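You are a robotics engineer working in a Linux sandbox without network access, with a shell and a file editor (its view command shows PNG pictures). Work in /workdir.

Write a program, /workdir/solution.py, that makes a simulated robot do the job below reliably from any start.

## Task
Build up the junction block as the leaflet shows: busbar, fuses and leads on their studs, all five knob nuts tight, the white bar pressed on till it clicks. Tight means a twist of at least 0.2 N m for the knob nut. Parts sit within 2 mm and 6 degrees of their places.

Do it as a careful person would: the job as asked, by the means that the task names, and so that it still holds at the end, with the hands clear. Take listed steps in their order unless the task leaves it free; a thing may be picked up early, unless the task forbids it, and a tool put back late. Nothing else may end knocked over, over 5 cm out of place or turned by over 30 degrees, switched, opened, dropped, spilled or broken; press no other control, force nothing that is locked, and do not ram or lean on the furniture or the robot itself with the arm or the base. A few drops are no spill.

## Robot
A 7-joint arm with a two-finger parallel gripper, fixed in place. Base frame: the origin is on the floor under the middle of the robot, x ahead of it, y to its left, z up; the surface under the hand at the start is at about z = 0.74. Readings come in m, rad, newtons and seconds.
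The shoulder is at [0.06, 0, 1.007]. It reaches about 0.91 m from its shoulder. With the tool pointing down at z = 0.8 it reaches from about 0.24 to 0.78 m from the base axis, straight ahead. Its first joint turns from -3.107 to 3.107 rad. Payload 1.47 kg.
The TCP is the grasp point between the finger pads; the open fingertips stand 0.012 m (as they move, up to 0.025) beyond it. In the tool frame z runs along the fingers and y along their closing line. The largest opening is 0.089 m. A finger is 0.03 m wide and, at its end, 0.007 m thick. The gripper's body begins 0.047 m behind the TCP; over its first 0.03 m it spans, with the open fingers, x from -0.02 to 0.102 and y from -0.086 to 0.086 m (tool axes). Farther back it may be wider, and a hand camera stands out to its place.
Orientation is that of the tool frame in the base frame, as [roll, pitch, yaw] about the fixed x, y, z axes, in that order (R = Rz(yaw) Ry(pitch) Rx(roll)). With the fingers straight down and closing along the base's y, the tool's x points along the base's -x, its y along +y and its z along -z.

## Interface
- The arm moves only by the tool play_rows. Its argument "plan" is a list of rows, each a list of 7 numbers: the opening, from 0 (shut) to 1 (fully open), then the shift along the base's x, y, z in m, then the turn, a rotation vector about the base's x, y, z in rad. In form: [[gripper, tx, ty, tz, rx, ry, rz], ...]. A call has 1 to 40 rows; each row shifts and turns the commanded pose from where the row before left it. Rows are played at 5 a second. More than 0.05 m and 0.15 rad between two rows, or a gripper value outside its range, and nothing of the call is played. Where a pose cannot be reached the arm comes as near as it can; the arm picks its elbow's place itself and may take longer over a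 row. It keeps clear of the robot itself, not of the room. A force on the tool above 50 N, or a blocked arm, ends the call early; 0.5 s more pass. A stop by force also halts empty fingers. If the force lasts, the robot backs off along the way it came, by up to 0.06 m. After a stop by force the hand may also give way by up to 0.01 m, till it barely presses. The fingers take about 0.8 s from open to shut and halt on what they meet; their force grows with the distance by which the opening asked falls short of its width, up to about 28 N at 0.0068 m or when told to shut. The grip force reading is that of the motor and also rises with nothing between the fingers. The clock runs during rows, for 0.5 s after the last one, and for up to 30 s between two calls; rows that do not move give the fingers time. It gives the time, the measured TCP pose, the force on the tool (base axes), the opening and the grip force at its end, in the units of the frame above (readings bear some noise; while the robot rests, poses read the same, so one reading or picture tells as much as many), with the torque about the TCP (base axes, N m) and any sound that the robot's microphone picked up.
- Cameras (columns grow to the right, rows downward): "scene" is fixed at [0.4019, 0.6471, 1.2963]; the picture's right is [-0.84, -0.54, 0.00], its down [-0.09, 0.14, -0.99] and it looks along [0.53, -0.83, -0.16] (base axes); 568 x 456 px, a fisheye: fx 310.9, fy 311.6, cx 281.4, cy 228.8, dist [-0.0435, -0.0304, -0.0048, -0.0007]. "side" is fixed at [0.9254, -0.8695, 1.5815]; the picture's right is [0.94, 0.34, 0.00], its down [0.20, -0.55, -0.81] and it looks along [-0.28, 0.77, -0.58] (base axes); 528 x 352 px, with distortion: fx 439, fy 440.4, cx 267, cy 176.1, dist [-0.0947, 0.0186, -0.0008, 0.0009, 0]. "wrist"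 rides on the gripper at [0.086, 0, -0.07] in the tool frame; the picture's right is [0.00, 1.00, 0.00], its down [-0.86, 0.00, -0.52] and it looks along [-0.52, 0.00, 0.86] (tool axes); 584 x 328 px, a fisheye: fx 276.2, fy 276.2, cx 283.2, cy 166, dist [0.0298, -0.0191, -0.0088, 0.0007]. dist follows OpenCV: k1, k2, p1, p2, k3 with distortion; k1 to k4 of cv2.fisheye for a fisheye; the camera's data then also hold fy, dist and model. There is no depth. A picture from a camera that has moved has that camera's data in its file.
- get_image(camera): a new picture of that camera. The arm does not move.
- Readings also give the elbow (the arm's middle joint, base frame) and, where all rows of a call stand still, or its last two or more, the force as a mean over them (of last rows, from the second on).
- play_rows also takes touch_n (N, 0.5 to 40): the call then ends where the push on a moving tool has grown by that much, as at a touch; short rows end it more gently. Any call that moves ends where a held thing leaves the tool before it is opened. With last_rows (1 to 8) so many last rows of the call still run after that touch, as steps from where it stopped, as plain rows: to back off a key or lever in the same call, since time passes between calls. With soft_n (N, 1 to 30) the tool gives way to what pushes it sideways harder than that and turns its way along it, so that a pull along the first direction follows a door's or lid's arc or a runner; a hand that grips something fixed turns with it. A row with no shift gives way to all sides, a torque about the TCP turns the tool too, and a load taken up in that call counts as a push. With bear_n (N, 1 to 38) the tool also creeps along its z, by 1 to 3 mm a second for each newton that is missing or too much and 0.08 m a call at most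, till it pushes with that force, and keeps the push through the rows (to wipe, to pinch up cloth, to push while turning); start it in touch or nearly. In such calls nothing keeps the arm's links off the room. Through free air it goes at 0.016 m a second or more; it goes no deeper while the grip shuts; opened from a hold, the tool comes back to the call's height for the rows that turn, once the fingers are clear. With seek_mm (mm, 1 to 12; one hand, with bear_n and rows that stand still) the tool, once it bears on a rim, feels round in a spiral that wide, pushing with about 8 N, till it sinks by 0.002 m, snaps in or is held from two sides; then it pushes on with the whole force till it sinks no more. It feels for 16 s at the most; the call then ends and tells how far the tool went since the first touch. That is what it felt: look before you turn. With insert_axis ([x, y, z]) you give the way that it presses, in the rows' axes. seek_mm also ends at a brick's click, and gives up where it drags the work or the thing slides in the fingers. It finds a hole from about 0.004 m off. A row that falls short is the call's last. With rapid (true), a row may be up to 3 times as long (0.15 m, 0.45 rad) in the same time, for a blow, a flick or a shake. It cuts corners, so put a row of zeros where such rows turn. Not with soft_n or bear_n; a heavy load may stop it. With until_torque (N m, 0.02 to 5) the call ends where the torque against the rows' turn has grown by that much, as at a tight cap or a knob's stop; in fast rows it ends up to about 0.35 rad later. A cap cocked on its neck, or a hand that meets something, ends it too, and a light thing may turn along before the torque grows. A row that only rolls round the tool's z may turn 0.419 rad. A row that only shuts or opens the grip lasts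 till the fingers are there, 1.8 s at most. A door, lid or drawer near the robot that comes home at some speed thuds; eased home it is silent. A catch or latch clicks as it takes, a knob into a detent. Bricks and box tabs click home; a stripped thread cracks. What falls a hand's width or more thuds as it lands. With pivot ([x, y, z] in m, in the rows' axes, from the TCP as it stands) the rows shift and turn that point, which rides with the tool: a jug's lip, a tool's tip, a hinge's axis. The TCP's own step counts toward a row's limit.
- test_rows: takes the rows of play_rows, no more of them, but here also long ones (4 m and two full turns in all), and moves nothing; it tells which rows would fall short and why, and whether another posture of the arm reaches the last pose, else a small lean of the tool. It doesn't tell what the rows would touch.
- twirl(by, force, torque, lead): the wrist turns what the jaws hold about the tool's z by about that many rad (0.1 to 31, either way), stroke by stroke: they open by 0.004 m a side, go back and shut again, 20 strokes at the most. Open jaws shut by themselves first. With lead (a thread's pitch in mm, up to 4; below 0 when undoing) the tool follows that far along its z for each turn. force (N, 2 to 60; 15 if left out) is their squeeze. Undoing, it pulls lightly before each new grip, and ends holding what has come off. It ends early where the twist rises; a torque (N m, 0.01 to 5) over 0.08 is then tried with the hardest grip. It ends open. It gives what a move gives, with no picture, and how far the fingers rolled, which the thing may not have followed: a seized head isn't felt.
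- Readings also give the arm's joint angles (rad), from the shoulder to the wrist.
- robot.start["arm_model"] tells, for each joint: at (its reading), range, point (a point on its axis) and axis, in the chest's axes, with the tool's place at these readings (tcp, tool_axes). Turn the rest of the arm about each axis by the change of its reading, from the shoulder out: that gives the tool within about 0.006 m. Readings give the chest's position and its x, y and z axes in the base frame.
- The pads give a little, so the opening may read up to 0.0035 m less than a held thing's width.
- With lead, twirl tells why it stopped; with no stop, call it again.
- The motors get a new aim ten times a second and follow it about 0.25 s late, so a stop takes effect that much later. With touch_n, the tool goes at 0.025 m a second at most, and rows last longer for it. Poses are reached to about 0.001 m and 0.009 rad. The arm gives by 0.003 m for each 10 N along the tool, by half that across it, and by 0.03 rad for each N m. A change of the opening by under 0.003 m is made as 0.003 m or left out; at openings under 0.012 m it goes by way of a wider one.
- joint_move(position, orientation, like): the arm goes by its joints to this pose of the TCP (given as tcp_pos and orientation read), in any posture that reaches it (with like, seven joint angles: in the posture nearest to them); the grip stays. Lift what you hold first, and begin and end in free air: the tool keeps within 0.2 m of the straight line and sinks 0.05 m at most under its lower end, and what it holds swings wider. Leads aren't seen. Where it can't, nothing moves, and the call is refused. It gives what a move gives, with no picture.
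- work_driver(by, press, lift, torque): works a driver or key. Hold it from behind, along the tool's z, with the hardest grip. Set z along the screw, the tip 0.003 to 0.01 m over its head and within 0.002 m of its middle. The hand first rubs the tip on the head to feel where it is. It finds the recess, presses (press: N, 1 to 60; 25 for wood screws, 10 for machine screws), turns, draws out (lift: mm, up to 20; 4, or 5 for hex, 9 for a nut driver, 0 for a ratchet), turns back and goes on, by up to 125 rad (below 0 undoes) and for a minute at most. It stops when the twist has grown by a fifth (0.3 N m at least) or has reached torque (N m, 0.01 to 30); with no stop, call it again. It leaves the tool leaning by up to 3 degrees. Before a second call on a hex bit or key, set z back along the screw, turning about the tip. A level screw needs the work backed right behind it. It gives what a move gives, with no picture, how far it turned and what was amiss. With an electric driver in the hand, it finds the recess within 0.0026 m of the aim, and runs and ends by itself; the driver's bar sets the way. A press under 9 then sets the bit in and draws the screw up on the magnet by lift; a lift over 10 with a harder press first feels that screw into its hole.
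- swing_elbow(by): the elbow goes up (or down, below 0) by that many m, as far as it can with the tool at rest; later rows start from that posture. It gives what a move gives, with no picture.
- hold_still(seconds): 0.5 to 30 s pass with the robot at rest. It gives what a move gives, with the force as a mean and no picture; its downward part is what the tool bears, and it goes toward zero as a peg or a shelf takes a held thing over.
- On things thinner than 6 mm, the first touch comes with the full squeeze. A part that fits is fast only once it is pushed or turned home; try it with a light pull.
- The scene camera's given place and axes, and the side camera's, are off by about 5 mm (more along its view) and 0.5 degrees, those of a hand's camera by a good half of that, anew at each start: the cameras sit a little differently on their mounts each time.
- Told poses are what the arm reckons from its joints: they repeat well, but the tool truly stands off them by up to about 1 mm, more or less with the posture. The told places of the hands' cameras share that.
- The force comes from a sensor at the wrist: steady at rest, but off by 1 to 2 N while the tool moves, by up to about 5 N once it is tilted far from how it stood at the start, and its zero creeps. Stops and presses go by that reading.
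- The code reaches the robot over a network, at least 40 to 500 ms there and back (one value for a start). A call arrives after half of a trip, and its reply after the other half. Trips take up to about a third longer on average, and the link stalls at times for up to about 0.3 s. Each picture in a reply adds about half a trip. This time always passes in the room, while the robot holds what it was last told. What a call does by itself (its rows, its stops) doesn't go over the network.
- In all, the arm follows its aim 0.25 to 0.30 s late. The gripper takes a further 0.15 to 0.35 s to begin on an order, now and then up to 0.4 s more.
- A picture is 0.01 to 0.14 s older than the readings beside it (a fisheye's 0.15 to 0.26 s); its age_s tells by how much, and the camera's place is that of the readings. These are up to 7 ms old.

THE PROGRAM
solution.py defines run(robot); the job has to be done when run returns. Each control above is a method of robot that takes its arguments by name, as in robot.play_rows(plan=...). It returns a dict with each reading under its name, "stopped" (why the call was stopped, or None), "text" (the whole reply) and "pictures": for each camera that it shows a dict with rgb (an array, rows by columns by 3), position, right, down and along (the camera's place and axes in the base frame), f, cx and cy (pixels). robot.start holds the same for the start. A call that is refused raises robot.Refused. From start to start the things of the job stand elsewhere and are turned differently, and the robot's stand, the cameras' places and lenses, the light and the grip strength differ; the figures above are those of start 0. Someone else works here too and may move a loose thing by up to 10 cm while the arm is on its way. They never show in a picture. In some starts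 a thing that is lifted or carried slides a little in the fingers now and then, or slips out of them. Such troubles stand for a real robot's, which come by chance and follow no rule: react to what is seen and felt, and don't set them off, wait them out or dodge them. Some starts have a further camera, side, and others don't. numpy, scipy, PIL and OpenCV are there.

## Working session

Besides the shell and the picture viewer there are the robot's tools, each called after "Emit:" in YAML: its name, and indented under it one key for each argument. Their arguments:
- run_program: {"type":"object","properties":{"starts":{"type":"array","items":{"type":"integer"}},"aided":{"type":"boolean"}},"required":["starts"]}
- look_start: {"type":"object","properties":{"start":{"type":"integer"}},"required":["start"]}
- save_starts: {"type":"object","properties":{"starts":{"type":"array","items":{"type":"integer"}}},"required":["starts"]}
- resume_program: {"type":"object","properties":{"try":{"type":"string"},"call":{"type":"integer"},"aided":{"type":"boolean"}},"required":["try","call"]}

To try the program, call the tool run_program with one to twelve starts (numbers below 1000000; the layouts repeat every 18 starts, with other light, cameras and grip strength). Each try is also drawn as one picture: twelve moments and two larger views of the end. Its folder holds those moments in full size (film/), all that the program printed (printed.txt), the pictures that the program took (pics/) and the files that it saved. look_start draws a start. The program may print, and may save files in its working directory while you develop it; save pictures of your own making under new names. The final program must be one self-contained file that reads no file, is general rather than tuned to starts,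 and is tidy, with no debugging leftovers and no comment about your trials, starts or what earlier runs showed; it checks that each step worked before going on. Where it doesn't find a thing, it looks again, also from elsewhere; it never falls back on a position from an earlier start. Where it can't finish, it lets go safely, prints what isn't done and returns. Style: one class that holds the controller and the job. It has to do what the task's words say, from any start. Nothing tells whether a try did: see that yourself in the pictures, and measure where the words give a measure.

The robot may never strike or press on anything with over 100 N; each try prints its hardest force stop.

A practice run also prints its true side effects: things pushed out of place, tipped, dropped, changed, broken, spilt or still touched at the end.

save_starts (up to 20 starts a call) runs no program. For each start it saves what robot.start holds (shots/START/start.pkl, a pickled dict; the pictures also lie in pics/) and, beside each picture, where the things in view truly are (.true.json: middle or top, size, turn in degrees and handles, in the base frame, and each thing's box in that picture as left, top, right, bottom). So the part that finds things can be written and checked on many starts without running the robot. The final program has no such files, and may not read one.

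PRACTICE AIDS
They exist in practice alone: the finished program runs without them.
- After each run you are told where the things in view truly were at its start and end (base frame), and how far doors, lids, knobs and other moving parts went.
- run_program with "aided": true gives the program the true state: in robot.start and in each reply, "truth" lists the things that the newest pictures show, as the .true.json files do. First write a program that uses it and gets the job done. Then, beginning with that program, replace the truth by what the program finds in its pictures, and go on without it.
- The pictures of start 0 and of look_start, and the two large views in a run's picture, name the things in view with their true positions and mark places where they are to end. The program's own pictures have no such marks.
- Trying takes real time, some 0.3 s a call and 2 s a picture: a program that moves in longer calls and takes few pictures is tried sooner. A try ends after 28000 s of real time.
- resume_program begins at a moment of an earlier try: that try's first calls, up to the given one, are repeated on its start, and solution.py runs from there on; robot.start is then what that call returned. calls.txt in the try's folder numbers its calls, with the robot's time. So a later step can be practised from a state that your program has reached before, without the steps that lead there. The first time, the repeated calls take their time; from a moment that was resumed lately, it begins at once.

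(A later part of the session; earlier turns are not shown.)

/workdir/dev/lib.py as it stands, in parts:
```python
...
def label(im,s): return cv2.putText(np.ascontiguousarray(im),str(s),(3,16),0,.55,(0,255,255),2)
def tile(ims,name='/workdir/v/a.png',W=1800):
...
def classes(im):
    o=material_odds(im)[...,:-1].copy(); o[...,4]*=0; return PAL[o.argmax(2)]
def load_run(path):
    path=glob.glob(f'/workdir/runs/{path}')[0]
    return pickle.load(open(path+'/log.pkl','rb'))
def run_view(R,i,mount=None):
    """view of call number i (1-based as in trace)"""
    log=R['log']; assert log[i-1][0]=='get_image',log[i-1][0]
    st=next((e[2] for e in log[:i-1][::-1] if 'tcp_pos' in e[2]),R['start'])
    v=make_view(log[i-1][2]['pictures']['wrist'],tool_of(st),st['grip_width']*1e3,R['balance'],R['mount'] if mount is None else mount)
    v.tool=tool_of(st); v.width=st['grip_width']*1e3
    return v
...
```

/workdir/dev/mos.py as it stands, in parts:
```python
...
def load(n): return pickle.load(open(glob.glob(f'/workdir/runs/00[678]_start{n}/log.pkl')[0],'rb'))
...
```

```bash
cd /workdir; cat src/b_vision.py src/z_dev.py; cat dev/mk.sh dev/tests/inject.py
```

```text
# --------------------------------------------------------------------------------------- vision


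def project(view, points):
    """The pixels of points in a fisheye picture."""
    x, y, z = np.moveaxis(carried(inv(view.camera), points), -1, 0)
    across = np.hypot(x, y) + 1e-9
    angle = np.minimum(np.arctan2(across, z), 1.25)
    scale = angle * np.polyval([*view.dist[::-1], 1], angle * angle) / across
    return np.stack([x * scale, y * scale], -1) * view.focal + view.centre


def in_picture(view, pixels):
    size = np.array(view.image.shape[1::-1])
    return (((pixels > 2) & (pixels < size - 3)).all(-1)
            & (norm((pixels - view.centre) / view.focal, axis=-1) < 1.0))


def sampled(view, pixels):
    return cv2.remap(view.image, pixels.astype(np.float32), None, cv2.INTER_CUBIC)


def material_odds(rgb):
    """For each pixel, how well it goes with each of the MATERIALS, from 0 to 1."""
    def features(colours):
        r, g, b = np.moveaxis(np.log(np.maximum(colours, 0, dtype=np.float32) + 10), -1, 0)
        return np.stack([r - g, b - g, (r + g + b) * 0.15], -1)

    seen, known = features(rgb), features(np.array(SAMPLES, np.float32))
    nearness = (2 * seen @ known.T - (known * known).sum(1)) / 0.012
    odds = np.exp(nearness - nearness.max(-1, keepdims=True))
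    odds = odds @ SAMPLE_USE / odds.sum(-1, keepdims=True)
    return np.dstack([odds, np.ones_like(odds[..., 0])])


def grid(centre, half, step):
    """A level square of cells, on which pictures and models are compared."""
    count = 2 * int(half / step) + 1
    return Record(corner=np.array(centre[:2]) - count // 2 * step, z=centre[2], step=step,
                  count=count)


def paint(area, eye, things, ground=-1):
    """The material that the things show in each cell of the area, as seen from the eye."""
    canvas = np.full((area.count, area.count), ground, np.int16)
    solids = [(carried(thing.pose, solid.corners), solid)
              for thing in things for solid in thing.shape.solids if solid.material]
    ceiling = eye[2] - 10
    for corners, solid in sorted(solids, key=lambda entry: entry[0][:, 2].max()):
        below = corners[:, 2] < ceiling
        if not below.all():
            a, b = np.moveaxis(corners[solid.edges[np.ptp(1 * below[solid.edges], 1) > 0]], 1, 0)
            corners = np.vstack([corners[below],
                                 a + (b - a) * (ceiling - a[:, 2:]) / (b - a)[:, 2:]])
        if below.any():
            flat = eye[:2] + (corners - eye)[:, :2] * (area.z - eye[2]) / (corners - eye)[:, 2:]
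            cells = ((flat - area.corner) / area.step * 16).round().astype(np.int32)
            cv2.fillConvexPoly(canvas, cv2.convexHull(cells), MATERIALS.index(solid.material),
                               shift=4)
    return canvas


def evidence(view, area, known):
    """How much better each material explains each cell than the known things do, how well it
    goes with the cell at all, and how sharply the cell is seen."""
    x, y = np.meshgrid(*(area.corner[:, None] + np.arange(area.count) * area.step))
    points, eye = np.dstack([x, y, np.full_like(x, area.z)]), view.camera[:3, 3]
    pixels = project(view, points)
    odds = material_odds(sampled(view, pixels))
    expected = paint(area, eye, known, MATERIALS.index('any'))
    gain = odds - np.take_along_axis(odds, expected[..., None], 2)
    seen = in_picture(view, pixels) & (paint(area, eye, [view.fingers]) < 0)
    sharpness = seen * (eye[2] - area.z) / norm(points - eye, axis=2) ** 3
    return gain, odds, sharpness.astype(np.float32)


def mosaic(views, area, known):
    """The gain and the odds of several views, merged, by the material's name."""
    total, weight = np.zeros((2, area.count, area.count, len(MATERIALS)), np.float32), 0
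    for view in views:
        gain, odds, sharpness = evidence(view, area, known)
        total, weight = total + np.stack([gain, odds]) * sharpness[..., None], weight + sharpness
    return [dict(zip(MATERIALS, np.moveaxis(layers, 2, 0) / np.maximum(weight, 1e-12)))
            for layers in total]


def blobs(area, mask, width):
    """The outlines of the patches of a mask that are at least so wide, the largest first."""
    kernel = cv2.getStructuringElement(cv2.MORPH_ELLIPSE, (int(width / area.step) | 1,) * 2)
    mask = cv2.morphologyEx(mask.astype(np.uint8), cv2.MORPH_CLOSE, np.ones((3, 3)))
    mask = cv2.morphologyEx(mask, cv2.MORPH_OPEN, kernel)
    found = cv2.findContours(mask, cv2.RETR_EXTERNAL, cv2.CHAIN_APPROX_NONE)[0]
    return [(outline[:, 0] * area.step + area.corner).astype(np.float32)
            for outline in sorted(found, key=cv2.contourArea, reverse=True)]


def match(shape, poses, span, step, views, known):
    """Slides the shape, in each of the poses, up to span over the table, and returns the place that
    explains the views best: its pose, its score, the part of its silhouette that is news and the
    part that has the right colour."""
    slack = int(span / step)
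    centre = np.mean([carried(pose, shape.middle) for pose in poses], 0)
    inner = grid(centre, 1.4 * shape.radius + 15, step)
    outer = grid(centre, (inner.count // 2 + slack + 0.5) * step, step)
    layers = []
    for view in views:
        if in_picture(view, project(view, carried(poses[0], shape.corners))).any():
            gain, odds, sharpness = evidence(view, outer, known)
            weight = (sharpness > 0) * sharpness.max()
            layers.append((view.camera[:3, 3], gain * weight[..., None], odds, weight))
    results = []
    for pose in poses if layers else []:
        scores, stamps = np.zeros((2 * slack + 1,) * 2), []
        for eye, gain, _, _ in layers:
            stamps.append(paint(inner, eye, [Record(shape=shape, pose=pose)]))
            for material in np.unique(stamps[-1])[1:]:
                stamp = np.uint8(stamps[-1] == material)
                x, y, w, h = cv2.boundingRect(stamp)
                scores += cv2.matchTemplate(
                    gain[y:y + h + 2 * slack, x:x + w + 2 * slack, material].astype(np.float32),
                    np.float32(stamp[y:y + h, x:x + w]), cv2.TM_CCORR)
        row, column = np.unravel_index(scores.argmax(), scores.shape)
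        size, right = 1e-12, 0
        for (_, _, odds, weight), stamp in zip(layers, stamps):
            y, x = np.nonzero(stamp >= 0)
            size += weight[y + row, x + column].sum()
            right += weight[y + row, x + column] @ odds[y + row, x + column, stamp[y, x]]
        results.append(Record(pose=shift((column - slack) * step, (row - slack) * step) @ pose,
                              score=scores.max() * step ** 2, news=scores.max() / size,
                              right=right / size))
    return sorted(results, key=lambda result: -result.score)


def hidden(points, eye, things):
    """Which points the things hide from the eye."""
    def crossing(solid):
        start, slope = local @ solid.planes[:, :3].T + solid.planes[:, 3], ray @ solid.planes[:, :3].T
        reach = -start / np.where(abs(slope) < 1e-9, 1e-9, slope)
        return (np.where(slope < 0, reach, 0).max(1).clip(0),
                np.where(slope >= 0, reach, length[:, None]).min(1))

    result, length = np.zeros(len(points), bool), norm(eye - points, axis=1)
    for thing in things:
        local = carried(inv(thing.pose), points)
        ray = (carried(inv(thing.pose), eye) - local) / length[:, None]
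        along = ((thing.shape.middle - local) * ray).sum(1).clip(0)
        if norm(local + ray * along[:, None] - thing.shape.middle, axis=1).min() > thing.shape.radius:
            continue
        holes = [crossing(solid) for solid in thing.shape.solids if not solid.material]
        for enter, leave in (crossing(solid) for solid in thing.shape.solids if solid.material):
            blocked = leave - enter > 0.2
            for opens, closes in holes:
                blocked &= (opens - enter > 0.2) | (leave - closes > 0.2)
            result |= blocked
    return result


def visible_marks(view, thing, known):
    """The points on the thing's edges that show in the view, and the edges' directions."""
    marks, eye = thing.shape.marks, view.camera[:3, 3]
    first, second = (marks[:, 6:14].reshape(-1, 2, 4) @ (inv(thing.pose) @ [*eye, 1]) > 0).T
    marks = marks[(first != second) | (marks[:, 14] > 0) & (first | (marks[:, 15] > 0))]
    marks = marks[in_picture(view, project(view, carried(thing.pose, marks[:, :3])))]
    if len(marks):
        marks = marks[~hidden(carried(thing.pose, marks[:, :3]), eye, [thing, view.fingers, *known])]
    return marks[:, :6]


def edge_offsets(view, pixels, normals, search):
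    """How far along the normals the picture's edges lie from the pixels, and how clear they are."""
    steps = np.arange(-search - 1, search + 1.01, 0.5)
    lines = pixels[:, None] + steps[:, None] * normals[:, None]
    sideways = normals[:, None, ::-1] * [-1, 1]
    profile = np.mean([sampled(view, lines + side * sideways) for side in (-1, 0, 1)], 0).clip(0)
    slope, light_slope = (norm(p[:, 2:] - p[:, :-2], axis=2) for p in (profile, profile ** 2.2))
    peaks = (slope[:, 1:-1] >= slope[:, :-2]) & (slope[:, 1:-1] > slope[:, 2:])
    merit = peaks * slope[:, 1:-1] * np.exp(-0.7 * (steps[2:-2] / search) ** 2)
    row, best = np.arange(len(pixels)), merit.argmax(1) + 1
    strength = slope[row, best] * (merit.max(1) > 0)
    # Blur acts on light, not on pixel values, so the edge lies where the light changes fastest.
    for _ in range(2):
        best += light_slope[row[:, None], best[:, None] + [-1, 0, 1]].argmax(1) - 1
        best = best.clip(1, slope.shape[1] - 2)
    before, at, after = (light_slope[row, best + k] for k in (-1, 0, 1))
    fraction = 0.25 * (before - after) / np.minimum(before - 2 * at + after, -1e-6)
    return steps[best + 1] + fraction.clip(-0.3, 0.3), np.minimum(strength / 15, 1) * (strength > 4)


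def fit_edges(shape, pose, views, known, freedom, axes=None, mount_freedom=(1e-6,) * 6,
              searches=(4, 3, 2, 1.5)):
    """Moves the shape till its edges lie on those in the views. The freedoms tell how far it may
    be off along and about the axes, and how far the camera may be off on its mount. Returns the
    pose, the correction of the mount and the part of the edges that was found."""
    axes = shift(*carried(pose, shape.middle)) if axes is None else axes
    stiffness = 1 / np.r_[freedom, mount_freedom] ** 2
    sights = [(view, visible_marks(view, Record(shape=shape, pose=pose), known)) for view in views]
    sights = [(view, marks) for view, marks in sights if len(marks)]
    state, fit = np.zeros(12), Record(pose=pose, mount=np.eye(4), support=0.0)
    for search in searches if sights else []:
        rows = []
        for view, marks in sights:
            view = Record(**{**vars(view), 'camera': view.camera @ fit.mount})
            points = carried(fit.pose, marks[:, :3])
            pixels = project(view, points)
            motion = np.dstack([project(view, points + 0.1 * axis) - pixels for axis in np.eye(3)]) * 10
            normals = np.einsum('nij,nj->ni', motion, marks[:, 3:] @ fit.pose[:3, :3].T)[:, ::-1] * [-1, 1]
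            normals /= norm(normals, axis=1, keepdims=True) + 1e-12
            pull = np.einsum('ni,nij->nj', normals, motion)
            levers = [sign * part @ frame[:3, :3] for frame, sign in ((axes, 1), (view.camera, -1))
                      for part in (pull, np.cross(points - frame[:3, 3], pull))]
            rows.append(np.column_stack([*levers, *edge_offsets(view, pixels, normals, search)]))
        rows = np.vstack(rows)
        lever, offsets, clarity, change = rows[:, :12], rows[:, 12], rows[:, 13], np.zeros(12)
        for _ in range(6):
            weight = clarity / (1 + ((offsets - lever @ change) / (0.3 * search)) ** 2) ** 2
            change = np.linalg.solve(lever.T @ (lever * weight[:, None]) + np.diag(stiffness),
                                     lever.T @ (weight * offsets) - stiffness * state)
        state += change
        fit = Record(pose=axes @ shift(*state[:3]) @ turn(*state[3:6]) @ inv(axes) @ pose,
                     mount=shift(*state[6:9]) @ turn(*state[9:]),
                     support=np.mean(clarity * (abs(offsets - lever @ change) < 0.7)))
    return fit


def make_view(picture, tool, opening, balance, mount):
    """A picture with its camera, and the fingers that stand in its way."""
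    camera = np.eye(4)
    camera[:3] = np.c_[picture['right'], picture['down'], picture['along'],
                       1000 * np.array(picture['position'])]
    solids = [box(corners[:, 0], side * corners[:, 1], corners[:, 2], 'any')
              for corners in finger_boxes(opening + 1) for side in (1, -1)]
    fingers = Record(pose=tool, shape=Record(solids=solids, middle=np.zeros(3), radius=150))
    return Record(image=cv2.GaussianBlur(np.float32(picture['rgb']), (0, 0), 0.5) * balance,
                  camera=camera @ mount, fingers=fingers, dist=picture['dist'],
                  focal=np.array([picture['f'], picture['fy']]),
                  centre=np.array([picture['cx'], picture['cy']]))


def colour_balance(views):
    """The gains for red, green and blue that make the mat look like MAT."""
    pixels = np.vstack([view.image[::4, ::4].reshape(-1, 3) for view in views])
    red, green, blue = pixels.T
    greenish = (green > 1.15 * red) & (green > 0.95 * blue) & (green > 35)
    return np.float32(MAT / np.median(pixels[greenish], 0))




# ---- development only
import pickle, time, traceback, sys, zlib
np.set_printoptions(precision=2, suppress=True, linewidth=200)
LOG = []
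TRACE = []
OUT = [None]


def say(*a):
    OUT[0].write(' '.join(str(x) for x in a) + '\n'); OUT[0].flush()


def p6(T):
    return f'[{T[0,3]:.1f} {T[1,3]:.1f} {T[2,3]:.1f} | {np.degrees(rotation_vector(T)).round(1)}]'


def true_error(name, pose, frame=np.eye(4)):
    truth = next((e[2]['truth'] for e in LOG[::-1] if e[0] == 'get_image' and e[2].get('truth')), [])
    words = name.replace('bar', 'clamp').replace('busclamp', 'busbar').split()
    c = carried(pose, SHAPES[name].middle)
    cand = [t for t in truth if all(w in t['name'] for w in words) and 'board' not in t['name']]
    if not cand: return ''
    t = min(cand, key=lambda t: norm(1000 * np.array(t['centre']) - c))
    return f'TRUE {((1000 * np.array(t["centre"]) - c) @ frame[:3, :3]).round(1)} tilt {t.get("tilt")}'


def trace(tag, *a):
    J = a[-1]; r = J.reply; head = f'#{len(LOG)} t={r["t"]:.0f} {tag}'
    F = f'F={np.round(r.get("mean force", r["ft_force"]), 1)} Tz={r["ft_torque"][2]:.2f} w={J.width:.1f}'
    if tag == 'identify':
        b = a[1]
        say(head, a[0], 'none' if b is None else f'at {carried(b.pose, SHAPES[a[0]].middle).round(1)} yaw {np.degrees(bearing(b.pose[:,0])):.0f} tilt {np.degrees(tilt(b.pose)):.1f} list {np.degrees(list_angle(b.pose)):.0f} sup {b.support:.2f} right {b.fill.right:.2f} news {b.fill.news:.2f}',
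            [(int(np.degrees(tilt(f.pose))), round(float(f.merit), 2)) for f in sorted(a[2], key=lambda f: -f.merit)][:3], '' if b is None else true_error(a[0], b.pose))
        if b is not None: TRACE.append((len(LOG), tag, a[0], b.pose))
    elif tag in ('inspect', 'reference'):
        part = a[0]; pads = J.tool @ shift(z=TIP - 5); fits = [f for f in a[1:3] if hasattr(f, 'support')]
        d = [p6(inv(pads) @ f.pose @ inv(J.tool @ part.grip) @ pads) + f' {f.support:.2f}' for f in fits]
        say(head, *d, f'px {a[3]:.1f}' if tag == 'inspect' else '', f'w={J.width:.1f}', true_error(part.name, J.tool @ part.grip, J.tool))
        TRACE.append((len(LOG), tag, part.name, fits[-1].pose)); TRACE.append((len(LOG), tag + '0', part.name, J.tool @ part.grip))
    elif tag == 'hover':
        part, fit, fill, g = a[:4]
        say(head, (carried(fit.pose, part.shape.middle) - middle(part)).round(2), f'sup {fit.support:.2f} right {fill[0].right if fill else -1:.2f} cost {g.cost:.1f} state {arm_state(g.tool)} q7 {r["joint angles"][6]}')
        TRACE.append((len(LOG), tag, part.name, fit.pose))
    elif tag in ('gripped', 'down'):
        say(head, f'short {a[1]:.1f}', F, arm_state(J.aim) if tag == 'down' else '')
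    elif tag == 'thread':
        part, short, block, target = a[:4]
        say(head, f'short {short:.1f} block {(block.pose - J.block.pose)[:2, 3]} sup {block.support:.2f} off {((J.tool @ part.grip) - target)[:3, 3]}', F)
    elif tag == 'seated':
        part, fit, fill, error = a[:4]
        say(head, part.name, p6(error), f'sup {fit.support:.2f} right {fill[0].right if fill else -1:.2f}'); TRACE.append((len(LOG), tag, part.name, fit.pose))
    elif tag in ('stroke', 'twirl', 'press'):
        extra = [l for l in r['text'].split('\n') if l.startswith(('heard', 'fingers', 'strokes'))]
        say(head, *[round(float(x), 1) if isinstance(x, float) else x for x in a[:-2]], (J.tool - a[-2])[:3, 3], F, (r['stopped'] or '')[:70], extra)
    else:
        say(head, *[round(float(x), 1) if isinstance(x, float) else x for x in a[:-1]], F)


class Recorder:
    def __init__(s, robot):
        s.robot = robot; s.start = dict(robot.start); s.Refused = robot.Refused
        if 'tcp_pos' not in s.start: s.start.update({k: v for k, v in robot.hold_still(seconds=0.5).items() if k != 'pictures'})
        if 'wrist' not in (s.start.get('pictures') or {}): s.start['pictures'] = robot.get_image(camera='wrist')['pictures']

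    def __getattr__(s, name):
        def call(**k):
            r = getattr(s.robot, name)(**k)
            LOG.append((name, k, r))
            if name != 'test_rows' and name != 'get_image':
                odd = [l for l in r['text'].split('\n') if l.startswith('heard')]
                if odd or (r['stopped'] and 'as much as was asked' not in r['stopped']):
                    say(f'#{len(LOG)} t={r["t"]:.0f} !!', name, (r['stopped'] or '')[:160], odd, r['tcp_pos'], r['grip_width'])
            elif name == 'test_rows' and 'would fall short' in r:
                say(f'#{len(LOG)} test_rows', str(r['would fall short'])[:200])
            return r
        return call


def run(robot):
    import builtins
    OUT[0] = open('trace.txt', 'w')
    globals()['print'] = lambda *a: (say(f'#{len(LOG)} PRINT', *a), builtins.print(*a))
    t = time.process_time()
    job = JunctionBlockJob(Recorder(robot))
    try:
        script(job) if 'script' in globals() else job.run()
    except Exception:
        say(traceback.format_exc()); builtins.print(traceback.format_exc()[-600:])
    finally:
        say('cpu', time.process_time() - t, 'table', job.table_z, 'mount', p6(job.mount), 'block', job.block and p6(job.block.pose))
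        pickle.dump(dict(start=job.robot.start, log=LOG, trace=TRACE, mount=job.mount, balance=job.balance, things=[(t.name, t.pose, t.done) for t in job.things], table=job.table_z, state={k: getattr(job, k) for k in ('things', 'table', 'block', 'mount', 'balance', 'table_z')}), open('log.pkl', 'wb'))
#!/bin/bash
cat /workdir/src/[a-z]_*.py ${1:+/workdir/dev/tests/$1.py} > /workdir/solution.py && python -m py_compile /workdir/solution.py && wc -l /workdir/solution.py
mkdir -p /workdir/old && cp /workdir/solution.py /workdir/old/$(date +%d_%H%M%S).py


class Dropper:
    """Practice only: lets carried parts fall at random."""
    def __init__(s, robot, J, chance):
        s.robot, s.J, s.chance, s.Refused = robot, J, chance, robot.Refused
        s.rng = np.random.default_rng(zlib.crc32(robot.start['pictures']['wrist']['rgb'].tobytes()))
        s.part = None; s.left = None

    def __getattr__(s, name):
        return getattr(s.robot, name)

    def play_rows(s, plan, **k):
        J = s.J
        if J.held is not s.part:
            s.part = J.held
            s.left = s.rng.uniform(20, 280) if J.held and s.rng.random() < s.chance else None
        if s.left is not None and not k and plan[0][0] == 0:
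            way = np.cumsum([1000 * norm(row[1:4]) for row in plan])
            if way[-1] > s.left:
                n = int(np.argmax(way > s.left)); s.left = None
                rows = [list(r) for r in plan[:n + 2]]
                for r in rows[max(n - 1, 0):]: r[0] = (J.width + 12) / FULL_OPENING
                rows += [[rows[-1][0]] + [0.0] * 6] * 3
                s.robot.play_rows(plan=rows[:40])
                r = dict(s.robot.play_rows(plan=[[0.0] * 7] * 3))
                r['stopped'] = 'the held thing left the tool (practice)'
                say(f'#{len(LOG)} t={r["t"]:.0f} DROP', J.held.name, 'over', carried(inv(J.block.pose), 1000 * np.array(r['tcp_pos'])).round(), r['grip_width'])
                return r
            s.left -= way[-1]
        return s.robot.play_rows(plan=plan, **k)


def script(J):
    J.robot = Dropper(J.robot, J, 0.3)
    J.run()
```

```bash
cd /workdir; ls runs/048_start135; head -40 runs/048_start135/trace.txt | cut -c1-260; cat dev/lib.py; cat dev/t53.py dev/t50.py
```

```text
calls.txt
film
film.png
log.pkl
pics
printed.txt
solution.py
trace.txt
#48 t=108 identify yellow lead at [ 485.7 -139.2  747. ] yaw 37 tilt 0.1 list 0 sup 0.60 right 0.68 news 0.58 [(0, 2.28), (119, 1.92), (119, 1.9)] TRUE [-0.7  0.2 -1. ] tilt 0
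#57 t=128 identify yellow lead at [ 485.9 -139.2  747. ] yaw 37 tilt 0.1 list 0 sup 0.60 right 0.71 news 0.62 [(0, 2.32), (119, 1.95), (119, 1.93)] TRUE [-0.9  0.2 -1. ] tilt 0
#60 t=141 hover [-0.01 -0.26 -0.  ] sup 0.72 right 0.75 cost 2.8 state [ -0.39 427.51 769.64   1.04   0.26  -0.15] q7 -1.682
#63 t=146 gripped short 0.0 F=[-0.1 -0.2 -0.1] Tz=0.01 w=12.7 
#64 t=146 reference [0.1 0.2 0.0 | [0. 0. 0.]] 0.60  w=12.7 TRUE [-0.6 -0.6  0.8] tilt 0
#66 t=150 DROP yellow lead over [-209.    8.   64.] 0.0
#66 PRINT busbar: a move ended early (the held thing left the tool (practice))
#77 t=168 identify yellow lead at [ 485.3 -139.5  747. ] yaw 37 tilt 0.1 list -0 sup 0.57 right 0.71 news 0.61 [(0, 2.29), (119, 2.1), (119, 2.08)] TRUE [-0.3  0.5 -1. ] tilt 0
#80 t=178 hover [ 0.69  0.2  -0.  ] sup 0.70 right 0.61 cost 2.4 state [ -0.39 428.21 766.63  -2.11   0.     0.  ] q7 1.892
#83 t=184 gripped short 0.0 F=[ 0.  -0.1  0.1] Tz=0.03 w=12.7 
#84 t=184 reference [-0.4 -0.4 -0.0 | [-0.   0.  -0.2]] 0.69  w=12.7 TRUE [1.2 0.1 1. ] tilt 0
#88 t=196 down short 4.4 F=[-0.2  0.  -0.7] Tz=0.00 w=12.7 [ -0.06 500.23 771.1    0.94   0.    -0.  ]
#99 t=214 identify busbar at [ 359.1 -475.7  760. ] yaw 55 tilt 0.0 list -0 sup 0.61 right 0.42 news 0.28 [(0, 2.01), (7, 1.28), (0, 1.27)] TRUE [-0.1  0.7 -1. ] tilt 0
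#108 t=230 identify busbar at [ 359.2 -475.8  760. ] yaw 55 tilt 0.0 list -0 sup 0.72 right 0.43 news 0.29 [(0, 2.13), (0, 1.22), (11, 1.19)] TRUE [-0.2  0.8 -1. ] tilt 0
#126 t=257 identify busbar at [ 359.2 -475.9  760. ] yaw 55 tilt 0.0 list -0 sup 0.71 right 0.44 news 0.31 [(0, 2.13), (0, 1.31), (11, 1.19)] TRUE [-0.2  0.9 -1. ] tilt 0
#156 t=307 identify busbar at [ 359.3 -475.6  760. ] yaw 55 tilt 0.0 list 0 sup 0.81 right 0.58 news 0.46 [(0, 2.38), (0, 2.13), (0, 1.51)] TRUE [-0.3  0.6 -1. ] tilt 0
#156 PRINT busbar: it was not found
#164 t=325 unwind [1.497, 0.686, -2.681, 2.688, 0.881, 0.253, -0.646] [-1.269, -0.134, 0.01, 1.89, 0.003, 1.384, -0.002] F=[ 0.   0.1 -0.5] Tz=0.01 w=88.8
#191 t=374 identify busbar at [ 358.8 -475.9  760. ] yaw 55 tilt 0.0 list 0 sup 0.81 right 0.65 news 0.53 [(0, 2.45), (0, 2.21), (0, 1.59)] TRUE [ 0.2  0.9 -1. ] tilt 0
#200 t=388 identify busbar at [ 358.8 -475.9  760. ] yaw 55 tilt 0.0 list -0 sup 0.82 right 0.64 news 0.51 [(0, 2.44), (0, 2.25), (0, 1.64)] TRUE [ 0.2  0.9 -1. ] tilt 0
#218 t=413 identify busbar at [ 358.7 -475.9  760. ] yaw 55 tilt 0.0 list -0 sup 0.84 right 0.65 news 0.53 [(0, 2.48), (1, 2.25), (0, 1.63)] TRUE [ 0.3  0.9 -1. ] tilt 0
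#231 test_rows row 1, 2, 3, 4, 5, 6, 7 (row 1: the arm would meet the robot's body; short by 0.024 m and 0.07 rad; another posture of the arm reaches the last pose)
#232 test_rows row 2, 3, 4, 5, 6, 7, 8 (row 2: the arm would meet the robot's body; short by 0.016 m and 0.052 rad; another posture of the arm reaches the last pose)
#233 test_rows row 2, 3, 4, 5, 6, 7, 8 (row 2: the arm would meet the robot's body; short by 0.012 m and 0.035 rad; another posture of the arm reaches the last pose)
#234 test_rows row 1, 2, 3, 4, 5, 6, 7, 8, 9, 10 (row 1: the arm would meet the robot's body; short by 0.006 m and 0.017 rad; another posture of the arm reaches the last pose)
#235 test_rows row 2, 3, 4, 5, 6, 7, 8, 9, 10, 11 (row 2: the arm would meet the robot's body; short by 0.009 m and 0.017 rad; another posture of the arm reaches the last pose)
#236 test_rows row 2, 3, 4, 5, 6, 7, 8, 9, 10, 11 (row 2: the arm would meet the robot's body; short by 0.023 m and 0.052 rad; another posture of the arm reaches the last pose)
#237 test_rows row 1, 2, 3, 4, 5, 6, 7, 8, 9, 10, 11, 12, 13, 14 (row 1: the arm would meet the robot's body; short by 0.03 m and 0.07 rad; another posture of the arm reaches the last pose)
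#238 test_rows row 2, 3, 4, 5, 6, 7, 8, 9, 10, 11, 12, 13, 14, 15 (row 2: the arm would meet the robot's body; short by 0.018 m and 0.035 rad; another posture of the arm reaches the last pose)
#239 test_rows row 2, 3, 4, 5, 6, 7, 8, 9, 10, 11, 12, 13, 14, 15 (row 2: the arm would meet the robot's body; short by 0.028 m and 0.07 rad; another posture of the arm reaches the last pose)
#248 t=452 identify busbar at [ 358.9 -475.8  760. ] yaw 55 tilt 0.0 list 0 sup 0.74 right 0.65 news 0.53 [(0, 2.38), (0, 2.19), (0, 1.62)] TRUE [ 0.1  0.8 -1. ] tilt 0
#248 PRINT busbar: it was not found
#271 t=488 identify busbar at [ 358.9 -475.8  760. ] yaw 55 tilt 0.0 list -0 sup 0.60 right 0.60 news 0.47 [(0, 2.18), (0, 2.1), (9, 1.58)] TRUE [ 0.1  0.8 -1. ] tilt 0
#280 t=501 identify busbar at [ 358.9 -475.9  760. ] yaw 55 tilt 0.0 list -0 sup 0.56 right 0.55 news 0.42 [(0, 2.1), (0, 2.05), (0, 1.45)] TRUE [ 0.1  0.9 -1. ] tilt 0
#298 t=528 identify busbar at [ 359.  -475.9  760. ] yaw 55 tilt 0.0 list -0 sup 0.57 right 0.55 news 0.41 [(0, 2.1), (0, 2.04), (7, 1.48)] TRUE [ 0.   0.9 -1. ] tilt 0
#304 t=544 unwind [-3.061, 1.433, 2.238, 2.613, -1.644, 1.215, 0.99] [-1.33, -0.134, 0.068, 1.892, 0.007, 1.382, -0.009] F=[ 0.2 -0.2 -1.1] Tz=0.01 w=88.8
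#331 t=586 identify busbar at [ 358.9 -475.7  760. ] yaw 55 tilt 0.0 list -0 sup 0.82 right 0.61 news 0.49 [(0, 2.42), (0, 2.18), (0, 1.53)] TRUE [ 0.1  0.7 -1. ] tilt 0
#331 PRINT busbar: it was not found
#363 t=639 identify busbar at [ 359.1 -475.7  760. ] yaw 55 tilt 0.0 list 0 sup 0.81 right 0.60 news 0.49 [(0, 2.4), (0, 2.17), (0, 1.54)] TRUE [-0.1  0.7 -1. ] tilt 0
#372 t=653 identify busbar at [ 359.2 -475.7  760. ] yaw 55 tilt 0.0 list 0 sup 0.76 right 0.57 news 0.44 [(0, 2.32), (1, 2.1), (0, 1.53)] TRUE [-0.2  0.7 -1. ] tilt 0
import sys,glob,json,pickle,time,os
import numpy as np, cv2
np.set_printoptions(precision=2,suppress=True,linewidth=160)
src=''.join(open(f).read() for f in sorted(glob.glob('/workdir/src/[a-y]_*.py')))
open('/workdir/dev/sol.py','w').write(src)
sys.path.insert(0,'/workdir/dev')
from sol import *
import sol
def tool_of(r):
    o=r['orientation']; return shift(*1000*np.array(r['tcp_pos']))@turn(z=o[2])@turn(y=o[1])@turn(x=o[0])
def log_views(path,idx=None,mount=np.eye(4),bal=None):
    L=pickle.load(open(path,'rb')); L=L if idx is None else [L[i] for i in idx]
    V=[make_view(e['pic'],tool_of(e['state']),e['state']['grip_width']*1e3,np.ones(3,np.float32),mount) for e in L]
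    b=colour_balance(V) if bal is None else bal
    for v in V: v.image*=b
    return V,L
def survey(n): return log_views(glob.glob(f'/workdir/runs/00[678]_start{n}/log.pkl')[0])
def truths(n):
    out=[]
    lists=[e['truth'] or [] for e in pickle.load(open(glob.glob(f'/workdir/runs/00[678]_start{n}/log.pkl')[0],'rb'))]
    for l in lists:
        for t in l:
            if not any(o['name']==t['name'] and norm(np.subtract(o['centre'],t['centre']))<.01 for o in out): out.append(t)
    return out
def overlay(view,things,sc=2,crop=True,pad=15,known=(),gamma=.7):
    im=cv2.resize((255*(view.image[:,:,::-1].clip(0,255)/255.)**gamma).astype(np.uint8),None,fx=sc,fy=sc,interpolation=cv2.INTER_CUBIC); al=[]
    for t in things:
        m=visible_marks(view,t,[k for k in known if k is not t])
        if len(m):
            uv=project(view,carried(t.pose,m[:,:3])); al.append(uv)
            for u,v in (uv+.5)*sc-.5: cv2.circle(im,(int(round(u)),int(round(v))),0,(255,0,255),-1)
    if crop and al:
        uv=np.vstack(al); lo=np.maximum((uv.min(0)-pad)*sc,0).astype(int);hi=((uv.max(0)+pad)*sc).astype(int); im=im[lo[1]:hi[1],lo[0]:hi[0]]
    return np.ascontiguousarray(im[::-1,::-1])
def label(im,s): return cv2.putText(np.ascontiguousarray(im),str(s),(3,16),0,.55,(0,255,255),2)
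def tile(ims,name='/workdir/v/a.png',W=1800):
    rows=[[]];w=0
    for im in ims:
        if w+im.shape[1]>W and rows[-1]: rows.append([]);w=0
        rows[-1].append(im[:,:W]);w+=im.shape[1]
    out=[]
    for r in rows:
        h=max(i.shape[0] for i in r);out.append(np.hstack([np.pad(i,((0,h-i.shape[0]),(0,0),(0,0))) for i in r]))
    w=max(r.shape[1] for r in out)
    cv2.imwrite(name,np.vstack([np.pad(r,((0,0),(0,w-r.shape[1]),(0,0))) for r in out]))
PAL=np.array([(60,110,60),(0,0,0),(60,60,60),(255,255,255),(150,150,150),(0,255,255),(255,0,0),(0,0,255),(0,255,0),(0,110,220),(255,0,255)],np.uint8)
def classes(im):
    o=material_odds(im)[...,:-1].copy(); o[...,4]*=0; return PAL[o.argmax(2)]
def load_run(path):
    path=glob.glob(f'/workdir/runs/{path}')[0]
    return pickle.load(open(path+'/log.pkl','rb'))
def run_view(R,i,mount=None):
    """view of call number i (1-based as in trace)"""
    log=R['log']; assert log[i-1][0]=='get_image',log[i-1][0]
    st=next((e[2] for e in log[:i-1][::-1] if 'tcp_pos' in e[2]),R['start'])
    v=make_view(log[i-1][2]['pictures']['wrist'],tool_of(st),st['grip_width']*1e3,R['balance'],R['mount'] if mount is None else mount)
    v.tool=tool_of(st); v.width=st['grip_width']*1e3
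    return v
def p6(T): return f'[{T[0,3]:.2f} {T[1,3]:.2f} {T[2,3]:.2f} | {np.degrees(rotation_vector(T)).round(2)}]'
def job_of(R,done_only=False):
    J=JunctionBlockJob(Record(start=R['start'])); S=R['state']
    J.table,J.mount,J.balance,J.table_z=S['table'],S['mount'],S['balance'],S['table_z']
    for t in S['things']:
        a=J.add(t.name,leaflet_model('any') if t.name=='leaflet' else SHAPES.get(t.name,t.shape),t.pose.copy()); a.done=t.done
        if t.name=='block': J.block=a
    return J
def tr(tag,*a):
    if tag=='identify':
        b=a[1]; print('  identify',a[0],None if b is None else (carried(b.pose,SHAPES[a[0]].middle).round(1),'tilt %.0f sup %.2f right %.2f news %.2f'%(np.degrees(tilt(b.pose)),b.support,b.fill.right,b.fill.news)),[(int(np.degrees(tilt(f.pose))),round(float(f.pose[2,3])),round(float(f.support),2),round(float(f.merit),2)) for f in sorted(a[2],key=lambda f:-f.merit)][:4])
sol.trace=tr
import sys; sys.path.insert(0,'/workdir/dev')
from lib import *
R=load_run(sys.argv[1]); n=int(sys.argv[2]); name=sys.argv[3]; ims=[]
J=job_of(R); part=[t for t in J.things if t.name==name][0]
idx=[i+1 for i,e in enumerate(R['log'][:n]) if e[0]=='get_image'][-3:]
V=[run_view(R,i) for i in idx]
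part.pose=[t[3] for t in R['trace'] if t[0]==n and t[1]=='identify'][0]; part.setbacks=1
got=[]
def tr2(tag,*a): got.extend(a[2]); tr(tag,*a)
sol.trace=tr2
J.identify(part,V)
for f in sorted(got,key=lambda f:-f.merit)[:3]:
    print(carried(f.pose,part.shape.middle),np.degrees(tilt(f.pose)),f.support,f.fill.right,f.fill.score,f.merit)
    ims+=[overlay(v,[Record(shape=part.shape,pose=f.pose)],sc=2) for v in V]
tile(ims)
import sys; sys.path.insert(0,'/workdir/dev')
from lib import *
R=load_run(sys.argv[1]); ims=[]
for i in map(int,sys.argv[2:]):
    v=run_view(R,i); ims.append(label(overlay(v,[],sc=1.5,crop=False),i))
tile(ims)
```

```bash
cd /workdir; cat > dev/t60.py <<'E'
import sys; sys.path.insert(0,'/workdir/dev')
from lib import *
R=load_run(sys.argv[1]); ims=[]; print(R['balance'])
for n in map(int,sys.argv[2:]):
    idx=[i+1 for i,e in enumerate(R['log'][:n]) if e[0]=='get_image'][-1:]
    for i in idx:
        v=run_view(R,i)
        ims.append(label(np.ascontiguousarray(v.image[::-1,::-1,::-1].clip(0,255).astype(np.uint8)),i))
        ims.append(np.ascontiguousarray(classes(v.image)[::-1,::-1]))
        ims.append(np.ascontiguousarray(R['log'][i-1][2]['pictures']['wrist']['rgb'][::-1,::-1,::-1]))
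tile(ims)
E
OMP_NUM_THREADS=1 python dev/t60.py 048_start135 48 99 191
```

```text
[0.45 0.47 0.46]
```

View /workdir/v/a.png

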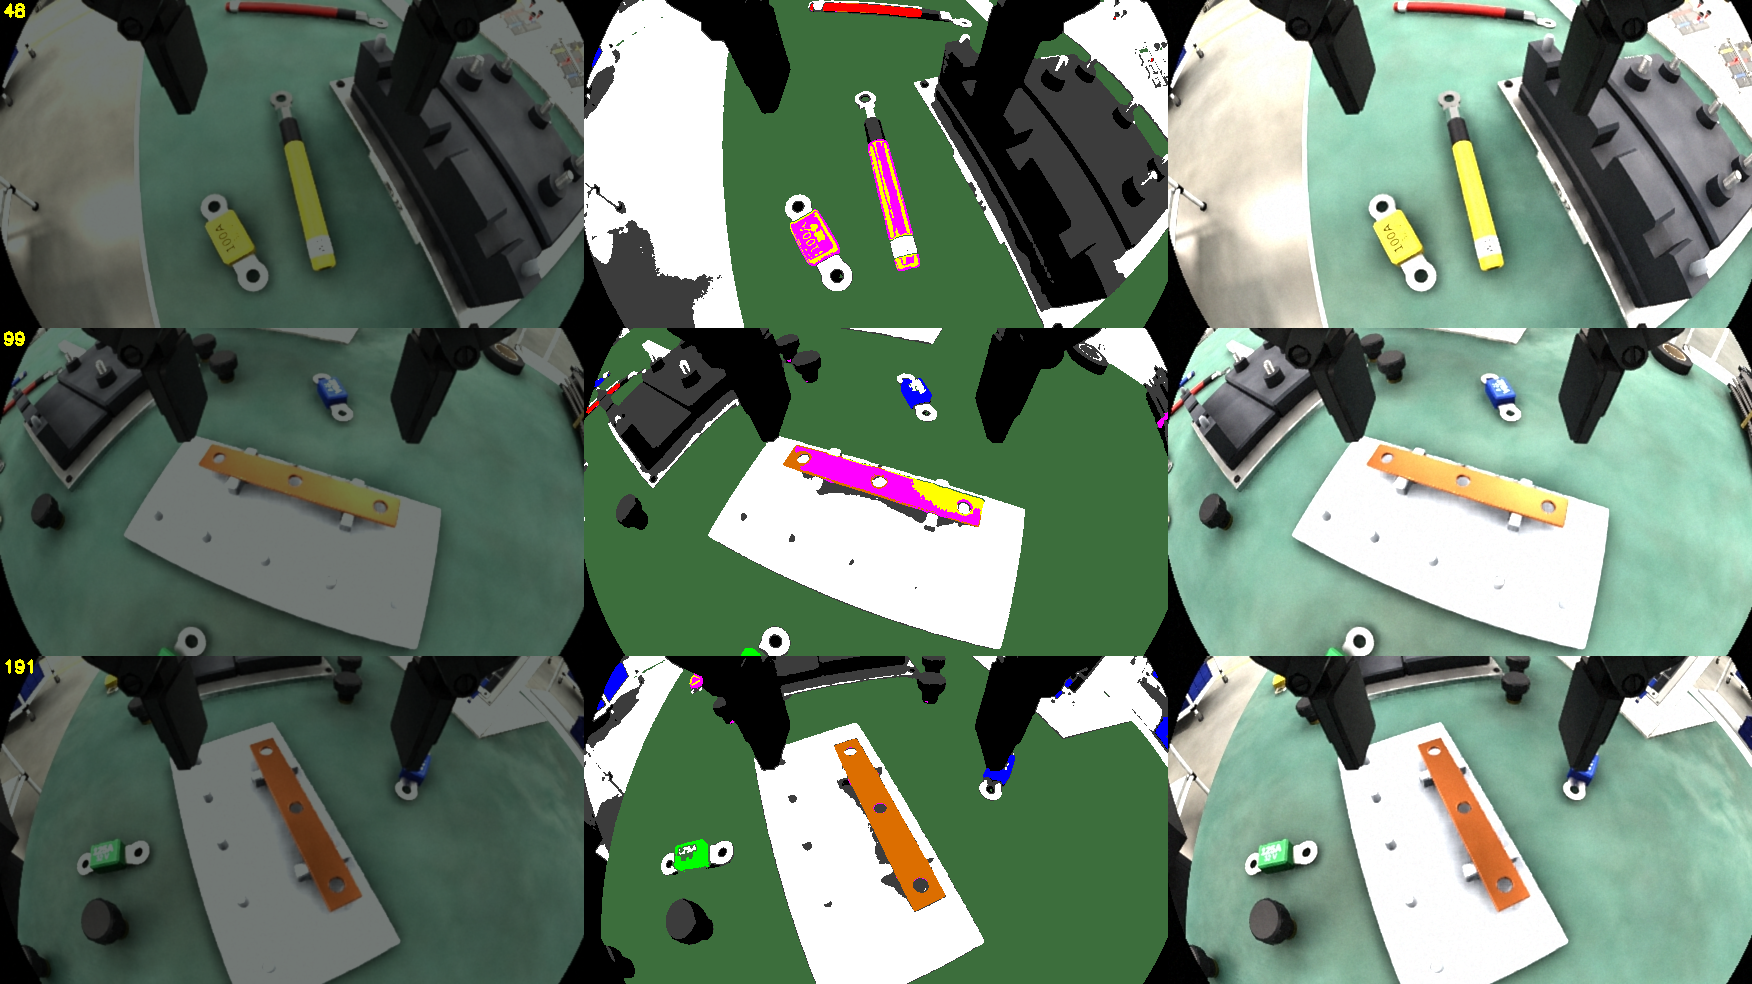

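```bash
cd /workdir; ls runs | wc -l; ls runs | sed 's/_start.*//' | uniq -c | tr '\n' ' '; du -sh runs; df -h . | tail -1; ls shots | wc -l
cat > dev/t61.py <<'E'
import sys; sys.path.insert(0,'/workdir/dev')
from lib import *
out=[]
for p in sorted(glob.glob('/workdir/runs/0[234]*/log.pkl')):
    try: R=pickle.load(open(p,'rb'))
    except Exception as e: print(p,e); continue
    if not isinstance(R,dict) or 'balance' not in R: continue
    print(p.split('/')[3],R['balance'],len(R['trace']),sum(e[0]=='get_image' for e in R['log']))
E
OMP_NUM_THREADS=1 timeout 500 python dev/t61.py | awk '{printf "%s  |  ", $0; if (NR%3==0) print ""}'
```

```text
148
      1 002       1 003       1 004       1 005       2 006       8 007       8 008       2 009       1 010       6 011       1 012       1 013       1 014       1 015       1 016       1 017       2 018       8 019       1 020       1 021       1 022       1 023       8 024       1 025       1 026       1 027       1 028       1 029       1 030       1 031       8 032       1 033      10 034      10 035      12 036       1 037       1 038       1 039       1 040      12 041       1 042       1 043       1 044       1 045       1 046       8 047      12 048 13G	runs
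/dev/vda        252G   15G   67G  18% /
18
021_start6 [0.91 0.96 1.02] 34 40  |  022_start6 [0.91 0.96 1.02] 34 35  |  023_start6 [0.91 0.96 1.02] 4 13  |  
024_start36 [1.12 1.14 1.14] 108 109  |  024_start39 [1.16 1.14 1.2 ] 104 103  |  024_start40 [0.99 0.99 0.97] 103 122  |  
024_start41 [1.32 1.24 1.18] 112 111  |  024_start42 [0.94 0.9  0.89] 84 83  |  024_start44 [0.73 0.74 0.73] 139 261  |  
024_start45 [1.01 1.03 1.06] 88 87  |  024_start48 [0.88 0.91 0.92] 90 92  |  025_start6 [0.91 0.96 1.02] 14 28  |  
026_start6 [0.91 0.96 1.02] 7 14  |  027_start6 [0.91 0.96 1.02] 12 24  |  028_start6 [0.91 0.96 1.02] 4 4  |  
029_start6 [0.91 0.96 1.02] 26 28  |  030_start6 [0.91 0.96 1.02] 5 6  |  031_start6 [0.91 0.96 1.02] 11 10  |  
032_start49 [0.94 0.98 0.95] 102 104  |  032_start50 [0.76 0.76 0.76] 100 99  |  032_start51 [0.98 1.02 1.05] 96 92  |  
032_start52 [0.96 0.99 1.03] 104 117  |  032_start53 [0.94 0.98 0.98] 92 91  |  032_start55 [0.97 0.98 0.97] 92 91  |  
032_start58 [0.89 0.89 0.89] 108 107  |  032_start62 [1.11 1.1  1.15] 116 119  |  033_start55 [0.97 0.98 0.97] 16 23  |  
034_start72 [1.14 1.11 1.12] 108 107  |  034_start74 [1.03 1.06 1.08] 102 98  |  034_start75 [0.94 0.94 0.96] 100 99  |  
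034_start77 [1.2  1.23 1.28] 112 111  |  034_start78 [1.   0.99 0.98] 84 83  |  034_start79 [0.9  0.96 1.05] 118 127  |  
034_start81 [1.1  1.11 1.29] 88 89  |  034_start82 [1.1  1.09 1.12] 92 91  |  034_start83 [0.87 0.97 1.04] 92 91  |  
034_start84 [1.06 1.06 1.1 ] 88 87  |  035_start90 [0.89 0.9  0.83] 198 464  |  035_start91 [1.2  1.2  1.23] 131 377  |  
035_start92 [0.92 0.97 0.99] 120 123  |  035_start93 [0.99 1.04 1.05] 135 142  |  035_start94 [1.18 1.18 1.22] 70 107  |  
035_start95 [1.05 1.07 1.05] 132 133  |  035_start96 [1.29 1.22 1.24] 216 208  |  035_start97 [1.08 1.08 1.17] 119 365  |  
035_start98 [0.71 0.76 0.8 ] 10 45  |  035_start99 [1.03 1.04 1.09] 184 198  |  036_start100 [0.82 0.86 0.87] 92 105  |  
036_start101 [1.02 1.01 1.01] 131 180  |  036_start102 [0.68 0.67 0.69] 86 102  |  036_start103 [0.79 0.82 0.85] 102 122  |  
036_start104 [1.37 1.26 1.15] 149 178  |  036_start105 [0.91 0.9  0.91] 96 110  |  036_start106 [0.91 0.95 0.92] 82 320  |  
036_start107 [1.21 1.23 1.22] 93 108  |  036_start108 [1.09 1.06 1.03] 108 128  |  036_start109 [0.96 0.97 1.02] 92 105  |  
036_start110 [1.04 1.   1.  ] 108 131  |  036_start111 [1.12 1.11 1.16] 102 122  |  037_start104 [1.37 1.26 1.15] 80 100  |  
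038_start104 [1.37 1.26 1.15] 4 12  |  039_start104 [1.37 1.26 1.15] 28 41  |  040_start104 [1.37 1.26 1.15] 14 45  |  
041_start101 [1.02 1.01 1.01] 103 142  |  041_start104 [1.37 1.26 1.15] 114 143  |  041_start106 [0.91 0.95 0.92] 96 110  |  
041_start112 [1.2  1.16 1.17] 108 132  |  041_start113 [0.79 0.82 0.81] 112 130  |  041_start114 [1.02 1.01 1.07] 84 95  |  
041_start115 [1.11 1.12 1.15] 113 152  |  041_start116 [1.24 1.24 1.28] 108 128  |  041_start117 [1.12 1.2  1.26] 88 100  |  
041_start118 [0.8  0.82 0.79] 96 110  |  041_start119 [1.1  1.13 1.26] 98 117  |  041_start120 [0.84 0.86 0.89] 90 104  |  
042_start104 [1.37 1.26 1.15] 16 53  |  043_start104 [1.37 1.26 1.15] 41 116  |  044_start104 [1.37 1.26 1.15] 41 116  |  
045_start104 [1.37 1.26 1.15] 35 98  |  046_start104 [1.37 1.26 1.15] 13 18  |  047_start114 [1.03 1.02 1.08] 64 117  |  
047_start117 [1.12 1.2  1.26] 69 137  |  047_start119 [1.09 1.12 1.25] 66 118  |  047_start120 [0.84 0.86 0.89] 62 109  |  
047_start121 [1.03 1.03 1.05] 67 114  |  047_start122 [1.16 1.11 1.14] 67 142  |  047_start123 [1.1  1.07 1.1 ] 62 106  |  
047_start124 [1.26 1.27 1.3 ] 74 128  |  048_start125 [1.06 1.01 1.01] 29 86  |  048_start126 [1.02 1.04 1.05] 54 119  |  
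048_start127 [0.89 0.87 0.85] 137 183  |  048_start128 [0.92 0.93 0.93] 118 144  |  048_start129 [1.15 1.11 1.2 ] 128 161  |  
048_start130 [1.05 1.09 1.09] 136 168  |  048_start131 [1.23 1.19 1.26] 147 180  |  048_start132 [1.07 1.09 1.15] 9 80  |  
048_start133 [1.06 1.   0.98] 121 200  |  048_start134 [1.06 1.1  1.18] 190 284  |  048_start135 [0.45 0.47 0.46] 29 150  |  
048_start136 [1.04 0.98 0.95] 161 243  |  
```

Emit:
save_starts:
  starts: [1000,1001,1002,1003,1004,1005,1006,1007,1008,1009,1010,1011,1012,1013,1014,1015,1016,1017,1018,1019]

```text
shots/1000: start.pkl, pics/000_scene.true.json, pics/000_wrist.true.json, pics/000_side.true.json
shots/1001: start.pkl, pics/000_scene.true.json, pics/000_wrist.true.json, pics/000_side.true.json
shots/1002: start.pkl, pics/000_scene.true.json, pics/000_wrist.true.json, pics/000_side.true.json
shots/1003: start.pkl, pics/000_scene.true.json, pics/000_wrist.true.json, pics/000_side.true.json
shots/1004: start.pkl, pics/000_scene.true.json, pics/000_wrist.true.json, pics/000_side.true.json
shots/1005: start.pkl, pics/000_scene.true.json, pics/000_wrist.true.json, pics/000_side.true.json
shots/1006: start.pkl, pics/000_scene.true.json, pics/000_wrist.true.json, pics/000_side.true.json
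shots/1007: start.pkl, pics/000_scene.true.json, pics/000_wrist.true.json, pics/000_side.true.json
shots/1008: start.pkl, pics/000_scene.true.json, pics/000_wrist.true.json, pics/000_side.true.json
shots/1009: start.pkl, pics/000_scene.true.json, pics/000_wrist.true.json, pics/000_side.true.json
shots/1010: start.pkl, pics/000_scene.true.json, pics/000_wrist.true.json, pics/000_side.true.json
shots/1011: start.pkl, pics/000_scene.true.json, pics/000_wrist.true.json, pics/000_side.true.json
shots/1012: start.pkl, pics/000_scene.true.json, pics/000_wrist.true.json, pics/000_side.true.json
shots/1013: start.pkl, pics/000_scene.true.json, pics/000_wrist.true.json, pics/000_side.true.json
shots/1014: start.pkl, pics/000_scene.true.json, pics/000_wrist.true.json, pics/000_side.true.json
shots/1015: start.pkl, pics/000_scene.true.json, pics/000_wrist.true.json, pics/000_side.true.json
shots/1016: start.pkl, pics/000_scene.true.json, pics/000_wrist.true.json, pics/000_side.true.json
shots/1017: start.pkl, pics/000_scene.true.json, pics/000_wrist.true.json, pics/000_side.true.json
shots/1018: start.pkl, pics/000_scene.true.json, pics/000_wrist.true.json, pics/000_side.true.json
shots/1019: start.pkl, pics/000_scene.true.json, pics/000_wrist.true.json, pics/000_side.true.json
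```

Emit:
save_starts:
  starts: [1020,1021,1022,1023,1024,1025,1026,1027,1028,1029,1030,1031,1032,1033,1034,1035,1036,1037,1038,1039]

```text
shots/1020: start.pkl, pics/000_scene.true.json, pics/000_wrist.true.json, pics/000_side.true.json
shots/1021: start.pkl, pics/000_scene.true.json, pics/000_wrist.true.json, pics/000_side.true.json
shots/1022: start.pkl, pics/000_scene.true.json, pics/000_wrist.true.json, pics/000_side.true.json
shots/1023: start.pkl, pics/000_scene.true.json, pics/000_wrist.true.json, pics/000_side.true.json
shots/1024: start.pkl, pics/000_scene.true.json, pics/000_wrist.true.json, pics/000_side.true.json
shots/1025: start.pkl, pics/000_scene.true.json, pics/000_wrist.true.json, pics/000_side.true.json
shots/1026: start.pkl, pics/000_scene.true.json, pics/000_wrist.true.json, pics/000_side.true.json
shots/1027: start.pkl, pics/000_scene.true.json, pics/000_wrist.true.json, pics/000_side.true.json
shots/1028: start.pkl, pics/000_scene.true.json, pics/000_wrist.true.json, pics/000_side.true.json
shots/1029: start.pkl, pics/000_scene.true.json, pics/000_wrist.true.json, pics/000_side.true.json
shots/1030: start.pkl, pics/000_scene.true.json, pics/000_wrist.true.json, pics/000_side.true.json
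shots/1031: start.pkl, pics/000_scene.true.json, pics/000_wrist.true.json, pics/000_side.true.json
shots/1032: start.pkl, pics/000_scene.true.json, pics/000_wrist.true.json, pics/000_side.true.json
shots/1033: start.pkl, pics/000_scene.true.json, pics/000_wrist.true.json, pics/000_side.true.json
shots/1034: start.pkl, pics/000_scene.true.json, pics/000_wrist.true.json, pics/000_side.true.json
shots/1035: start.pkl, pics/000_scene.true.json, pics/000_wrist.true.json, pics/000_side.true.json
shots/1036: start.pkl, pics/000_scene.true.json, pics/000_wrist.true.json, pics/000_side.true.json
shots/1037: start.pkl, pics/000_scene.true.json, pics/000_wrist.true.json, pics/000_side.true.json
shots/1038: start.pkl, pics/000_scene.true.json, pics/000_wrist.true.json, pics/000_side.true.json
shots/1039: start.pkl, pics/000_scene.true.json, pics/000_wrist.true.json, pics/000_side.true.json
```

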